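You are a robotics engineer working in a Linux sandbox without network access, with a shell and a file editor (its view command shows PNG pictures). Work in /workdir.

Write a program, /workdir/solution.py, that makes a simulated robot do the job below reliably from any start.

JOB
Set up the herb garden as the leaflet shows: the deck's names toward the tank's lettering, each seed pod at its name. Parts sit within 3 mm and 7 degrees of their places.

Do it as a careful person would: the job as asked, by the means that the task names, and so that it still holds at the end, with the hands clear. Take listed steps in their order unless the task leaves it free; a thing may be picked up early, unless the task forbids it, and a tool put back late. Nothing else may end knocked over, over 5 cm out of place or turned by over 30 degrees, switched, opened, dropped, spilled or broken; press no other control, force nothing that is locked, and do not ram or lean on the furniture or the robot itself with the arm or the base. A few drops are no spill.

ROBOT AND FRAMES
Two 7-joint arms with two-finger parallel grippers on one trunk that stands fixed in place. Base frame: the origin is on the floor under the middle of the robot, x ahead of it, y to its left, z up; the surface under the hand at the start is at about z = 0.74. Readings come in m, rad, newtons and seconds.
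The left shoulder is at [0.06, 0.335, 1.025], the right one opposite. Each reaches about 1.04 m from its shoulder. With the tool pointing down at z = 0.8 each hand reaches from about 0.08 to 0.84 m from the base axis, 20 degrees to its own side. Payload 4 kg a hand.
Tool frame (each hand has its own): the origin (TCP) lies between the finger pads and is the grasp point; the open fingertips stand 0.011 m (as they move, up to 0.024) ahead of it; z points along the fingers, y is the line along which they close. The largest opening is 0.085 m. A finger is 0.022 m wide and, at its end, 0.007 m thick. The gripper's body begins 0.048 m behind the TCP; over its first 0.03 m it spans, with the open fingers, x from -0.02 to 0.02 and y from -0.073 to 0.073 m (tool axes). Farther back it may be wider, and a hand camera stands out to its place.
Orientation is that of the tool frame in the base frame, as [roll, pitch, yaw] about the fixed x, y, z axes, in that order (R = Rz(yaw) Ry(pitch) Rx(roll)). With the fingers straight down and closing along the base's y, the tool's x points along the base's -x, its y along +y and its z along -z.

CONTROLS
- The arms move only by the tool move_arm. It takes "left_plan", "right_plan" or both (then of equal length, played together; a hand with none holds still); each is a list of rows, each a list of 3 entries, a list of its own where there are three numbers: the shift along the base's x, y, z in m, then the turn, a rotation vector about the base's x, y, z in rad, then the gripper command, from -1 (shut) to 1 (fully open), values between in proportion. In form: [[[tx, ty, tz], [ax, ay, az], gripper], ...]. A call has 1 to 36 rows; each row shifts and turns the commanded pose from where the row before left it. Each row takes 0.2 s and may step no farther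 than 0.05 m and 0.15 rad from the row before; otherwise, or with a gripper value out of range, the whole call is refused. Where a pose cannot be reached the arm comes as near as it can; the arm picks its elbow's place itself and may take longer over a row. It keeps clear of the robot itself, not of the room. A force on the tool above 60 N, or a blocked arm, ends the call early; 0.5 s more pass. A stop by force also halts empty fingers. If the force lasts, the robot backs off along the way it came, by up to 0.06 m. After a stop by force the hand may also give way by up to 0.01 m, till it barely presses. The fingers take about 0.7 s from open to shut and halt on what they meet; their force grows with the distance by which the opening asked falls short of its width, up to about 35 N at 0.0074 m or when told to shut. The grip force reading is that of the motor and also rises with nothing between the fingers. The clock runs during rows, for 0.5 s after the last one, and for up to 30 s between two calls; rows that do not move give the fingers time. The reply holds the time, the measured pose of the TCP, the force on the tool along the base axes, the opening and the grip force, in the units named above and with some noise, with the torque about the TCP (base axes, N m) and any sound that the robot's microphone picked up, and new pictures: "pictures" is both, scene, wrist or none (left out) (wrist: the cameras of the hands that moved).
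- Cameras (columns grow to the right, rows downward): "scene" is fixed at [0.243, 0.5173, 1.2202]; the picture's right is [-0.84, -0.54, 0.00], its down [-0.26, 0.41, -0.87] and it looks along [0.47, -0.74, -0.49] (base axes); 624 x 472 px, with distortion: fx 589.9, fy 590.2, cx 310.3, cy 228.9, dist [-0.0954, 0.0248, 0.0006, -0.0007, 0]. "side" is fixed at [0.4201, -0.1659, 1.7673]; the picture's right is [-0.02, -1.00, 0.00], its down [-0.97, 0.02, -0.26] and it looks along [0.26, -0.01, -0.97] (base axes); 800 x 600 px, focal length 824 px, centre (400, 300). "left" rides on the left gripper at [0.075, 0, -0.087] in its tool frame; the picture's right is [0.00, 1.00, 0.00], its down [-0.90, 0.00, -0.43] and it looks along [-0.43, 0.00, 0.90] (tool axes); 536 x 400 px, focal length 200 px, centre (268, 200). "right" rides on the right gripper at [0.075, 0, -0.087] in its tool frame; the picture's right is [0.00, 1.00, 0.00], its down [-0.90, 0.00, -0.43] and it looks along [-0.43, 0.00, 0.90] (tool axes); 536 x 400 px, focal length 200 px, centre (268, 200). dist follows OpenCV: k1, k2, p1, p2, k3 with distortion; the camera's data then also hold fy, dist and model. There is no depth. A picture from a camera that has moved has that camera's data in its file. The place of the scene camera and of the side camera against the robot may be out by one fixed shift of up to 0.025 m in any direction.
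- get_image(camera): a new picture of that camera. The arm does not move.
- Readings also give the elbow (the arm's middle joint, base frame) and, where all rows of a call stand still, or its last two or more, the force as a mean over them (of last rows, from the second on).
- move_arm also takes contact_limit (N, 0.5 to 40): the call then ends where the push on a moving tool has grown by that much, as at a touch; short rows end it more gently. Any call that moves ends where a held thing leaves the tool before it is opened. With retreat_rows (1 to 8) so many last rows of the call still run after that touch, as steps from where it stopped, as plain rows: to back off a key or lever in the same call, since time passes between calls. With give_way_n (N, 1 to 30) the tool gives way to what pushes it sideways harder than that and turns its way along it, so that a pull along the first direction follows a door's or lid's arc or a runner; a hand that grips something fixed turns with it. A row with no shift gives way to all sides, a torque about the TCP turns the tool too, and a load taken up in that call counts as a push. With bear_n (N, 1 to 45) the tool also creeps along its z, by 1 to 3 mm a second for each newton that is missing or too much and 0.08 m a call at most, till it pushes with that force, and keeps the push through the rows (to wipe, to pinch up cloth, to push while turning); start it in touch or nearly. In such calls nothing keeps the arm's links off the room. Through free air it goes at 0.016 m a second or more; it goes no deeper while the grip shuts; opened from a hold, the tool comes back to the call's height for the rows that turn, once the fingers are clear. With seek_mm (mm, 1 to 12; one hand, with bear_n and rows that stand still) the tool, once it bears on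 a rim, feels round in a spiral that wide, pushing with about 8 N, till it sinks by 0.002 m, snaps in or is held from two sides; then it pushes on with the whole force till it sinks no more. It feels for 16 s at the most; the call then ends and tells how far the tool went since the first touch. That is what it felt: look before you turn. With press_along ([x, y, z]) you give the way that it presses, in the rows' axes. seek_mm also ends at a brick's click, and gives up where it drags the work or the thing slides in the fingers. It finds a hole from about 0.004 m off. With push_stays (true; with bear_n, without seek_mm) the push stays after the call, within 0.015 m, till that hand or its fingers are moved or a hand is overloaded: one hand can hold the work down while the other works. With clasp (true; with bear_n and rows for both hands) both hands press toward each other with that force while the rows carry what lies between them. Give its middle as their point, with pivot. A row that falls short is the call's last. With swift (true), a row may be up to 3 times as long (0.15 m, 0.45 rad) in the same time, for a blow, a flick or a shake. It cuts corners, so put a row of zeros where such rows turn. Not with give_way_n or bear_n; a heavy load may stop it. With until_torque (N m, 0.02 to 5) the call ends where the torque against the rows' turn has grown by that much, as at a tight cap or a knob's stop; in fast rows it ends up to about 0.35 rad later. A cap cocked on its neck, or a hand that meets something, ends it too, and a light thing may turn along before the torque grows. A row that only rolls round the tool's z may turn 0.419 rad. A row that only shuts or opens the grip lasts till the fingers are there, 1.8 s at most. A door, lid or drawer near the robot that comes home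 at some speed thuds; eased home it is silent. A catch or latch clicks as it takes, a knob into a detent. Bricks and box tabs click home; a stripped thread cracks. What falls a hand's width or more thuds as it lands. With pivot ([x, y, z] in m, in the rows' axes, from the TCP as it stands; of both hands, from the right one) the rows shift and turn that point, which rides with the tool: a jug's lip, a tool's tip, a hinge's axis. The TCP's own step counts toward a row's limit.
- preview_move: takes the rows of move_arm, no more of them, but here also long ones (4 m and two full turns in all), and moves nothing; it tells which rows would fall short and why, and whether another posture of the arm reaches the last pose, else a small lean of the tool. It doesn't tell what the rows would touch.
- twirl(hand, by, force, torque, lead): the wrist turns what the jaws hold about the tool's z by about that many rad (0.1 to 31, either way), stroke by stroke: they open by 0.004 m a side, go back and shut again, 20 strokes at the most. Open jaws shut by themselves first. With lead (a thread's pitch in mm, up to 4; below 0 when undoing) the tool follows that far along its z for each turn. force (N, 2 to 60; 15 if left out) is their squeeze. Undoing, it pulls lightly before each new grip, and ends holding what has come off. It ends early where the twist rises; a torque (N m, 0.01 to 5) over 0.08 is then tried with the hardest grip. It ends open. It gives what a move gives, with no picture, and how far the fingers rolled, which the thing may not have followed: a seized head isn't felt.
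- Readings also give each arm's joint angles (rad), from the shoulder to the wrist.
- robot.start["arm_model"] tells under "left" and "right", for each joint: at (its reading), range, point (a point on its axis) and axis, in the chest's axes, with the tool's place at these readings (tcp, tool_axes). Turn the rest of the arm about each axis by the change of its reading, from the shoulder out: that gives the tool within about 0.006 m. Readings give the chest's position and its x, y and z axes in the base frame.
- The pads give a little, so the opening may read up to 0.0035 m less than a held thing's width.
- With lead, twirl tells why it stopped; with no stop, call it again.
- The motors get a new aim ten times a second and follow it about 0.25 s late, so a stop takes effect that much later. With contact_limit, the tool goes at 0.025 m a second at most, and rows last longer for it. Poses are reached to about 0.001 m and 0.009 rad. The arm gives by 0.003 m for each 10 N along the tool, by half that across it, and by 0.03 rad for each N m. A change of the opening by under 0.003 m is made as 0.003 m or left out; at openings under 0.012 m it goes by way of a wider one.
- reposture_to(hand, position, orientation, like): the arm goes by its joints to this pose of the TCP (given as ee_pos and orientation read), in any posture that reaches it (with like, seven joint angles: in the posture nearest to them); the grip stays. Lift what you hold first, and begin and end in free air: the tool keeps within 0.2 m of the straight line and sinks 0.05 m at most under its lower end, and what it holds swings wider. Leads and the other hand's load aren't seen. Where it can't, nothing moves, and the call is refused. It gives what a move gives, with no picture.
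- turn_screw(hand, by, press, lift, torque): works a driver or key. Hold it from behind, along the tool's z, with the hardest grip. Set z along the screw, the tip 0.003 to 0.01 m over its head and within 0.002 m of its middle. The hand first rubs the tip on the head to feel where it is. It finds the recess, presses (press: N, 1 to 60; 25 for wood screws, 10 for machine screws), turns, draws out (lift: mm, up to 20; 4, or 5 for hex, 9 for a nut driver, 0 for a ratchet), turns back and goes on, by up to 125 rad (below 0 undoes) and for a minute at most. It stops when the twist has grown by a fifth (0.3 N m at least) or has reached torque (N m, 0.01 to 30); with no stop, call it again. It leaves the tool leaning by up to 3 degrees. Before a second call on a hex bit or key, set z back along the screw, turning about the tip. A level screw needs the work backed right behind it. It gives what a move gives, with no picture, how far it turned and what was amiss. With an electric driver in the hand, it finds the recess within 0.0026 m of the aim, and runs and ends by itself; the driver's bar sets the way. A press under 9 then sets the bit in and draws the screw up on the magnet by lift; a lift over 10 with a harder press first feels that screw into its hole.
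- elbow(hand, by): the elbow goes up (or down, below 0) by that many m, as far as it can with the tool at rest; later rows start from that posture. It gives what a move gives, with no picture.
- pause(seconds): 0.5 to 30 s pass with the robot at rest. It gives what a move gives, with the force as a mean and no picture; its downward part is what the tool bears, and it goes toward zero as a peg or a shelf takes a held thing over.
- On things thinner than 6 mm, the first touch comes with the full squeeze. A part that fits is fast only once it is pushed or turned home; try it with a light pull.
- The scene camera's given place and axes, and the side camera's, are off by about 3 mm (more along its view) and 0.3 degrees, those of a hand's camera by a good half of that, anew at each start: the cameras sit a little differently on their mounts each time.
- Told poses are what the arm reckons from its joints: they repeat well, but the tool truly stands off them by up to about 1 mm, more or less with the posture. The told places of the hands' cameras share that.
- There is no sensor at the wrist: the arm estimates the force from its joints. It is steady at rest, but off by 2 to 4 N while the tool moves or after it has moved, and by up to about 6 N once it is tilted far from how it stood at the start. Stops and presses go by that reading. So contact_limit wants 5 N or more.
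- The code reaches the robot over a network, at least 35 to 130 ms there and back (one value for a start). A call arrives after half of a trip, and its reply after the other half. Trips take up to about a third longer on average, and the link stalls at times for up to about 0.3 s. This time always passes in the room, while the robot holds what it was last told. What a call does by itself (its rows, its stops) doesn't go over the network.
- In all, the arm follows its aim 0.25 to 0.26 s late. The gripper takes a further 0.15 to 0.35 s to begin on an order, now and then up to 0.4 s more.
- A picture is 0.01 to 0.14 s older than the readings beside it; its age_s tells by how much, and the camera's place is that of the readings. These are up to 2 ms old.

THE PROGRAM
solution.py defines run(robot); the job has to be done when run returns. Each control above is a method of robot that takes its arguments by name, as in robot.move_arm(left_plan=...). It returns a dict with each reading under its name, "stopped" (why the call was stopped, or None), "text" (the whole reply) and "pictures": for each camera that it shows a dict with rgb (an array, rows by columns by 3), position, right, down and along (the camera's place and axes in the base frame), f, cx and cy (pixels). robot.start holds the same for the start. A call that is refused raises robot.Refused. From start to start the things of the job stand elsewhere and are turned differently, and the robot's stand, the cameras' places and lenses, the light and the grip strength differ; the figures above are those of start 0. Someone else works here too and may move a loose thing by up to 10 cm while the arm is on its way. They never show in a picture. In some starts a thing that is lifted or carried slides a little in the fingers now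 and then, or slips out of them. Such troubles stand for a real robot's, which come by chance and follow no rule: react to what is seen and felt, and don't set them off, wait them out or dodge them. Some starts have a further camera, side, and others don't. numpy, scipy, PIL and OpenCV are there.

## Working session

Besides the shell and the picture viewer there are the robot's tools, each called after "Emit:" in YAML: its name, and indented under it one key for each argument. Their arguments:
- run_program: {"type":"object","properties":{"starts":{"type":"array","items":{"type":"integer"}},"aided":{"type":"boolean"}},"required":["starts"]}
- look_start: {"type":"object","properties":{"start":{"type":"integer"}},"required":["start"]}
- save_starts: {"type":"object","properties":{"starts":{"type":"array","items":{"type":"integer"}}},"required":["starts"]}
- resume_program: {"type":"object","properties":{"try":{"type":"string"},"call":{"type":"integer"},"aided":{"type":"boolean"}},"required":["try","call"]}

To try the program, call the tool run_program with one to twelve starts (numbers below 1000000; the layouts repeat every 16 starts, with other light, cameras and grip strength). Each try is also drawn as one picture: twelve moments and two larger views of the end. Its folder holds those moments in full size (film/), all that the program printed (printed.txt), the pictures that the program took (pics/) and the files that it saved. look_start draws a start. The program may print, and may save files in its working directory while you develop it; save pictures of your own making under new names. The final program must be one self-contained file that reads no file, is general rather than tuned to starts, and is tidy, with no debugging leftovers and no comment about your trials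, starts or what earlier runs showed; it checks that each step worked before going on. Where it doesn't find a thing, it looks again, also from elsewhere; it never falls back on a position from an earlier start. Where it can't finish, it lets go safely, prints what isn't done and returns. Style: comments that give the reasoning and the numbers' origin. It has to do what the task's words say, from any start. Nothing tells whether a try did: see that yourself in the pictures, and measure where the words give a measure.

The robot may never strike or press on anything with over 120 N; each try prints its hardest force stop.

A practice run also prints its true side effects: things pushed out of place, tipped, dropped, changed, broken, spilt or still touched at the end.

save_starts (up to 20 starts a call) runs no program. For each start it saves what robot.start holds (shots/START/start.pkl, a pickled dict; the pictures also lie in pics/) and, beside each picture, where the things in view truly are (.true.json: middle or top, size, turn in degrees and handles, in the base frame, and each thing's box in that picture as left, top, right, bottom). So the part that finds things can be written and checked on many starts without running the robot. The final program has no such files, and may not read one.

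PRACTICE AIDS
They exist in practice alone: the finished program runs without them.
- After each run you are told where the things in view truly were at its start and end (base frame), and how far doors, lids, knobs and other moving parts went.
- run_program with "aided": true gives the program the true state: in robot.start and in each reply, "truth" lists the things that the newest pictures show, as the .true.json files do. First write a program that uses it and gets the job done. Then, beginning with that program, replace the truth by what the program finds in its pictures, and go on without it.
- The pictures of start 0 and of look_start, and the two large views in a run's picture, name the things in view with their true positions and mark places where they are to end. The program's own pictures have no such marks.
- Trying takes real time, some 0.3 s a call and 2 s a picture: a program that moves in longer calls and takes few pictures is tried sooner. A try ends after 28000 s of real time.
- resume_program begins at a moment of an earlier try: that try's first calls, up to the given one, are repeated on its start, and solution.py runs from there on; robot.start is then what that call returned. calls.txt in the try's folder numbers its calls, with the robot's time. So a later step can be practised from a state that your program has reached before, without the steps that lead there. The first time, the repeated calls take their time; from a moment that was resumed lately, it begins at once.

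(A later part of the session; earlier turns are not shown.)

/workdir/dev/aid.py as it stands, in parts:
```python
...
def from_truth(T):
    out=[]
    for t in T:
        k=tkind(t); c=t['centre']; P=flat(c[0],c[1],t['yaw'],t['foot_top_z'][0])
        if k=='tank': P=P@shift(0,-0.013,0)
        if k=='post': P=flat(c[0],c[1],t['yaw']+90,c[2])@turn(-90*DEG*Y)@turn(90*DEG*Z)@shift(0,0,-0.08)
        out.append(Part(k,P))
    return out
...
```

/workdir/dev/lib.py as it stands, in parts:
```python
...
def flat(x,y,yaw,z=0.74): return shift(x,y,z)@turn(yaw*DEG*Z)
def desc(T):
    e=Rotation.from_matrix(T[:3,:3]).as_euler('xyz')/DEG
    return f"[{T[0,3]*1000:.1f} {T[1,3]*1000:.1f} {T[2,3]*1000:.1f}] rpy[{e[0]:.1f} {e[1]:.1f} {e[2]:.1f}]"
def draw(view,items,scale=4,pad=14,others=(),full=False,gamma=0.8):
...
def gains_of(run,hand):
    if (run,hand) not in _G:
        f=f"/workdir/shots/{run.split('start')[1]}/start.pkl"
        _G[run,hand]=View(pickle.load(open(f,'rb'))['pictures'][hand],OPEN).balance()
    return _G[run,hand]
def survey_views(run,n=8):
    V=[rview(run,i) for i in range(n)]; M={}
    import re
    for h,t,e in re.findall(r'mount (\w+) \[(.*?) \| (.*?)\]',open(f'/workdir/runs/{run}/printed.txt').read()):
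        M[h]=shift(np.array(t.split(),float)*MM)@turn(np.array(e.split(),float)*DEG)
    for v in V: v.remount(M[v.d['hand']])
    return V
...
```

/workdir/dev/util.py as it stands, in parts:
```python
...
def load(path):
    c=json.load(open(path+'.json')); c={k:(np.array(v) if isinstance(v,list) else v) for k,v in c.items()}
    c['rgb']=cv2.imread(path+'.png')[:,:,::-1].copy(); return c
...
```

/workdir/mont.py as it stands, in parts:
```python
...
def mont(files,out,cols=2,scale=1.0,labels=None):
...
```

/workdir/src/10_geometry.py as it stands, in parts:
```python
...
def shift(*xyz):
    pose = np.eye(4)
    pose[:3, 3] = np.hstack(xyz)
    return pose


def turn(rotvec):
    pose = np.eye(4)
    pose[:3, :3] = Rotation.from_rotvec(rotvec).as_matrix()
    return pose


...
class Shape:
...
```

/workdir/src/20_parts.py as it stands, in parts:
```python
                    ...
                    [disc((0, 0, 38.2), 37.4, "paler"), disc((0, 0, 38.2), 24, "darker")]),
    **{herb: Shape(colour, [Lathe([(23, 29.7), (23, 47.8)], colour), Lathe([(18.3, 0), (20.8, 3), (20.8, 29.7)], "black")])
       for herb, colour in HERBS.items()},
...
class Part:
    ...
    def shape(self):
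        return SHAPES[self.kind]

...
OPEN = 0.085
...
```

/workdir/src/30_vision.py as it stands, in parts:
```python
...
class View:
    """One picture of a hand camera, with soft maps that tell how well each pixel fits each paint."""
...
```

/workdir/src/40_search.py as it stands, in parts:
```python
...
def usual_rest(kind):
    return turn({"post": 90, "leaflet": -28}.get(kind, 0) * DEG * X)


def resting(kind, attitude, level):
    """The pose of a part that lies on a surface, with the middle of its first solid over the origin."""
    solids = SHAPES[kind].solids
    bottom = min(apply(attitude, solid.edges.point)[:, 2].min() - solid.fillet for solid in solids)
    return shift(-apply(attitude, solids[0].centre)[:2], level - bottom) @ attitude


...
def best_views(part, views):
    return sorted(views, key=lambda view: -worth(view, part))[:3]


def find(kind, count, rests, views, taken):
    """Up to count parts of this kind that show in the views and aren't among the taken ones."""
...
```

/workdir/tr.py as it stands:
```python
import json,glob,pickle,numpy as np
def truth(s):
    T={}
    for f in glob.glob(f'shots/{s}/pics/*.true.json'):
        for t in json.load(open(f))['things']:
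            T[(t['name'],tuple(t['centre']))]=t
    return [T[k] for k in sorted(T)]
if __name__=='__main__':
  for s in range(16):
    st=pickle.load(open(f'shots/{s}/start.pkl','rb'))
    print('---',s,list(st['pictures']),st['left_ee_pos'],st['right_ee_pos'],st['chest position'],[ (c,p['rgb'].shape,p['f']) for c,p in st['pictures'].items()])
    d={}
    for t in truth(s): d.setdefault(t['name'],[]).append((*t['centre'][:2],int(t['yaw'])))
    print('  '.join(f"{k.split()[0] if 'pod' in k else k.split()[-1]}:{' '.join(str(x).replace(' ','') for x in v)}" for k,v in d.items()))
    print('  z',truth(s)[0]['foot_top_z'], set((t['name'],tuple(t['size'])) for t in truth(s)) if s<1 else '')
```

View /workdir/v/m.png

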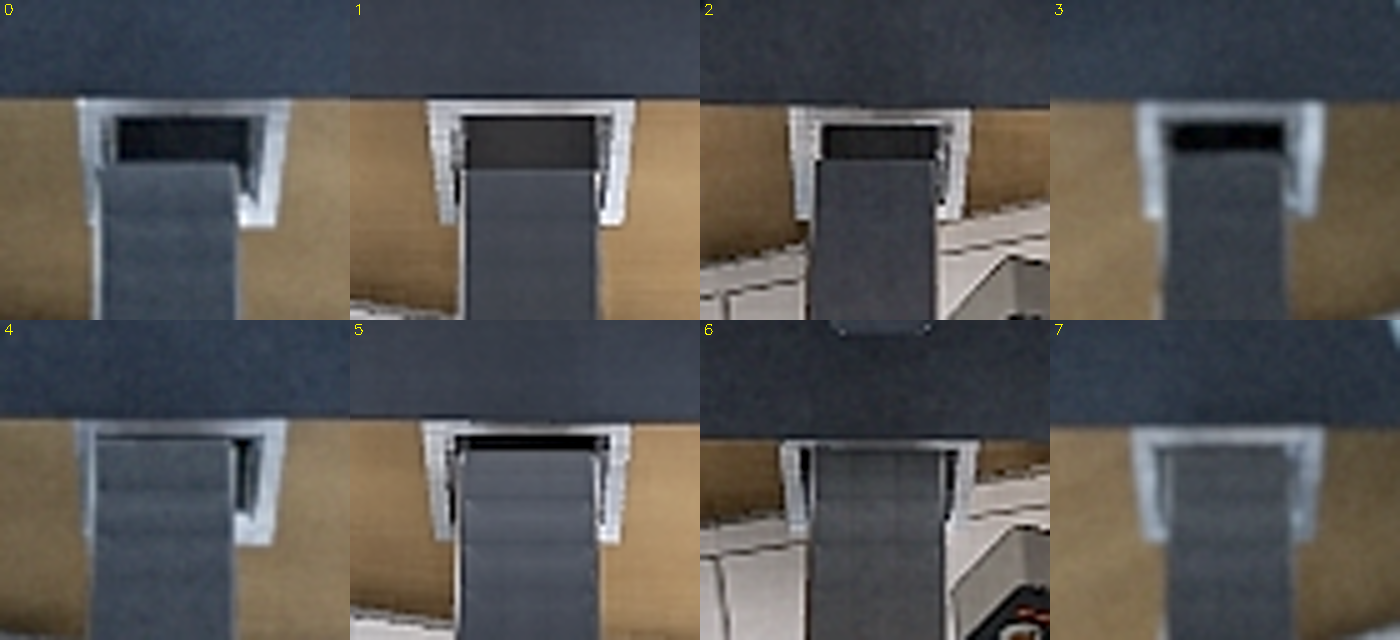

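```bash
cd /workdir && cat > /tmp/m3.py <<'E'
import sys; sys.path.insert(0,'/tmp')
from t4 import *
ims=[];big=[]
for run in('008_start5','008_start6'):
    V=survey_views(run); parts=[]
    for k,n in {**KIT,'leaflet':1}.items(): parts+=find(k,n,[resting(k,usual_rest(k),TABLE_Z)],V,parts)
    for p in [p for p in parts if p.kind in('basil','thyme')]:
        for v in best_views(p,V): ims.append(draw(v,[(p.shape,p.pose)],6,6))
    p=parts[-1]
    for v in best_views(p,V): big.append(draw(v,[(p.shape,p.pose)],1,full=True)[:200])
mont(ims,'v/a.png',6,1.0); mont(big,'v/b.png',3,1.0); a,b=cv2.imread('v/a.png'),cv2.imread('v/b.png'); w=max(a.shape[1],b.shape[1])
cv2.imwrite('v/m.png',np.vstack([np.pad(i,((0,0),(0,w-i.shape[1]),(0,0))) for i in(a,b)]))
E
python /tmp/m3.py
```

```text
(no output)
```

View /workdir/v/m.png

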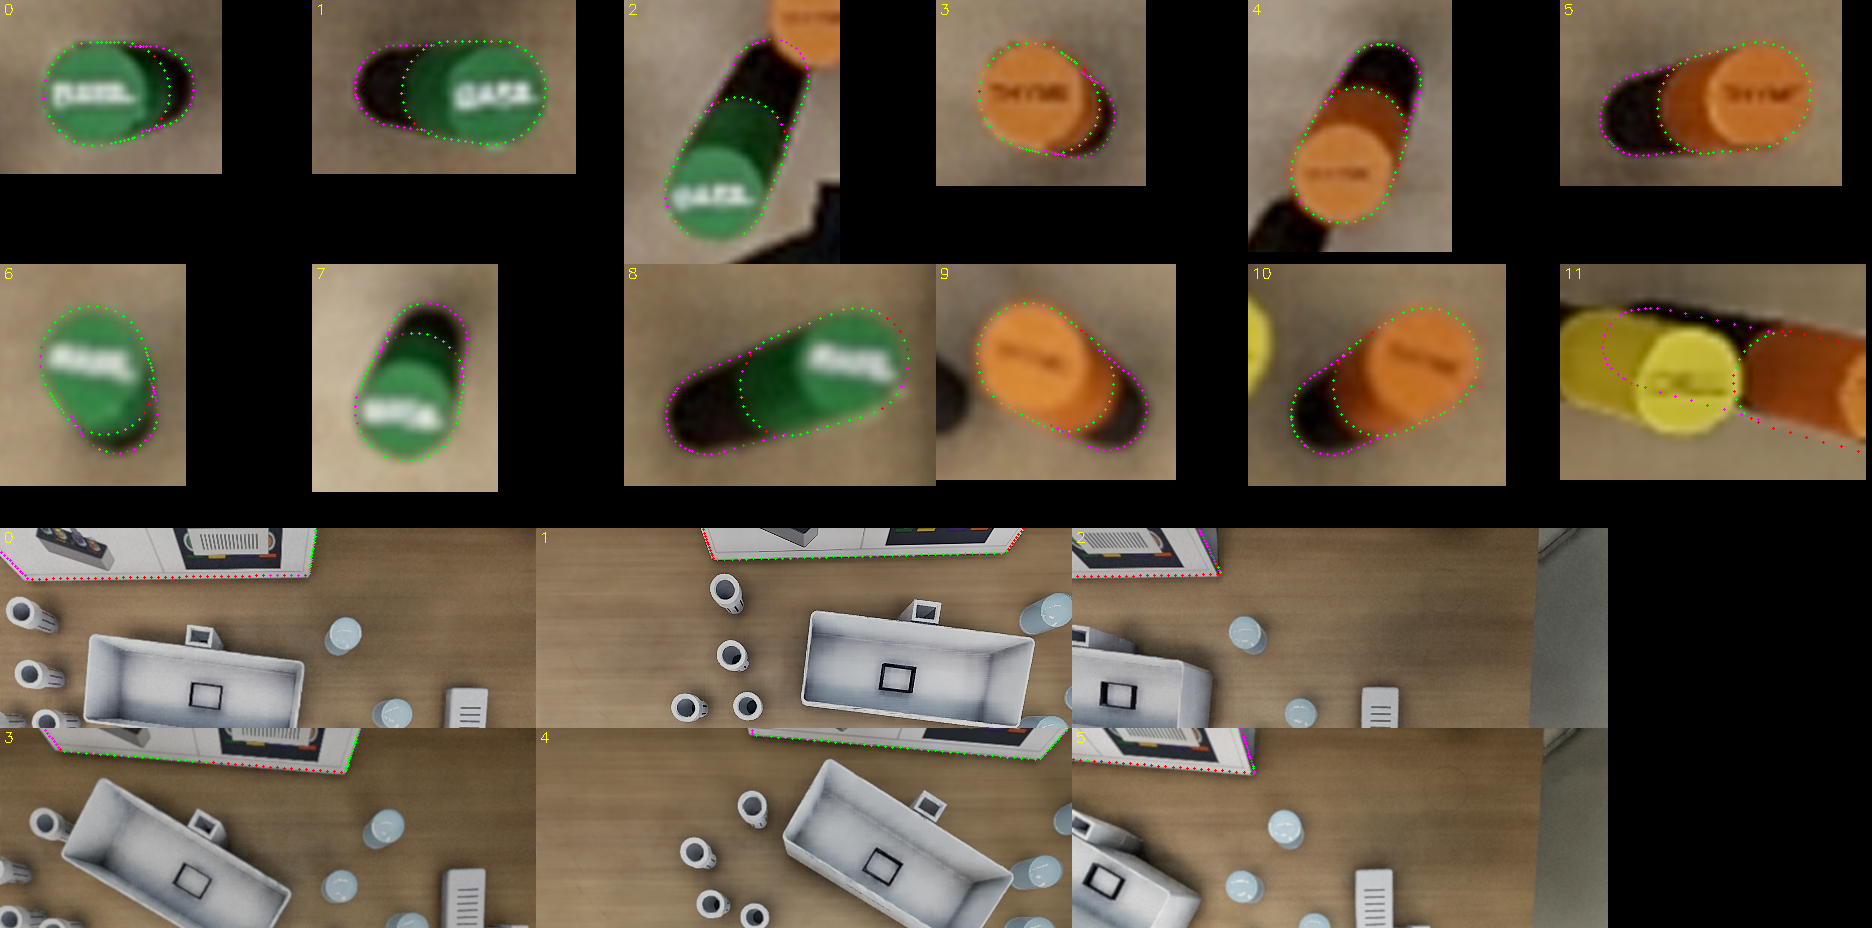

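```bash
cd /workdir && sed -i 's/(20.8, 29.7)\], "black")/(20.8, 29.7)], "darker")/' src/20_parts.py && cat > /tmp/m4.py <<'E'
import sys; sys.path.insert(0,'/tmp')
from t4 import *
for s,(x,y,a) in {1:(880.3,-228.2,-87.6),2:(848.2,-206.8,-98.9),3:(856.8,-211.9,-79.3),4:(850.9,-235,-83.8),5:(864.8,-111.7,-89.1),6:(884.8,-165.8,-94.4)}.items():
    run=f'008_start{s}'; V=survey_views(run); T=from_truth(V[0].d['truth'])
    st=pickle.load(open(f'shots/{s}/start.pkl','rb'))
    V+=[View(st['pictures'][v.d['hand']],OPEN,np.linalg.inv(v.tool@CAMERA)@(shift(v.eye)@turn(Rotation.from_matrix(v.axes.T).as_rotvec())),gains_of(run,v.d['hand'])) for v in (V[0],V[7])]
    P=flat(x*MM,y*MM,a)@turn(-28*DEG*X); o=[]
    for W in (414,420,426):
        S=Shape("white",[Box(W,2,(0,50)),Box(W,2,(50,297))])
        f=fit(S,P,V,np.array([.01,.01,.01,.05,.001,.05]),flat(0,0,a)[:3,:3],T,(6,4,3,3,2,2)); o.append(f'{W} {f.match:.2f} {desc(f.pose)}')
    print(*o)
E
python /tmp/m4.py
```

```text
414 0.62 [880.0 -225.5 744.7] rpy[-28.4 -0.0 -88.0] 420 0.76 [879.6 -228.7 745.2] rpy[-28.6 -0.0 -88.0] 426 0.64 [880.2 -231.5 744.6] rpy[-28.4 0.0 -88.0]
414 0.75 [845.2 -210.3 744.5] rpy[-29.8 0.0 -98.9] 420 0.93 [845.4 -207.0 744.9] rpy[-29.6 0.0 -98.8] 426 0.79 [846.1 -204.3 744.4] rpy[-29.8 -0.0 -98.9]
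414 0.64 [854.3 -209.5 743.4] rpy[-29.0 -0.0 -79.5] 420 0.82 [854.4 -212.7 744.1] rpy[-29.6 -0.0 -79.5] 426 0.71 [859.5 -214.7 737.6] rpy[-25.0 0.0 -79.4]
414 0.73 [848.0 -233.1 744.6] rpy[-29.8 -0.0 -83.9] 420 0.97 [848.4 -236.2 744.5] rpy[-29.8 0.0 -83.9] 426 0.78 [851.0 -236.0 740.7] rpy[-30.6 0.0 -83.8]
414 0.59 [862.1 -113.3 742.2] rpy[-26.0 -0.0 -89.6] 420 0.76 [860.6 -110.3 744.2] rpy[-27.6 0.0 -89.5] 426 0.62 [862.8 -107.6 741.4] rpy[-26.8 0.0 -89.6]
414 0.59 [880.5 -166.7 744.6] rpy[-28.1 0.0 -94.7] 420 0.68 [880.4 -163.4 745.2] rpy[-27.6 0.0 -94.7] 426 0.72 [882.9 -161.8 742.0] rpy[-28.7 0.0 -94.8]
```

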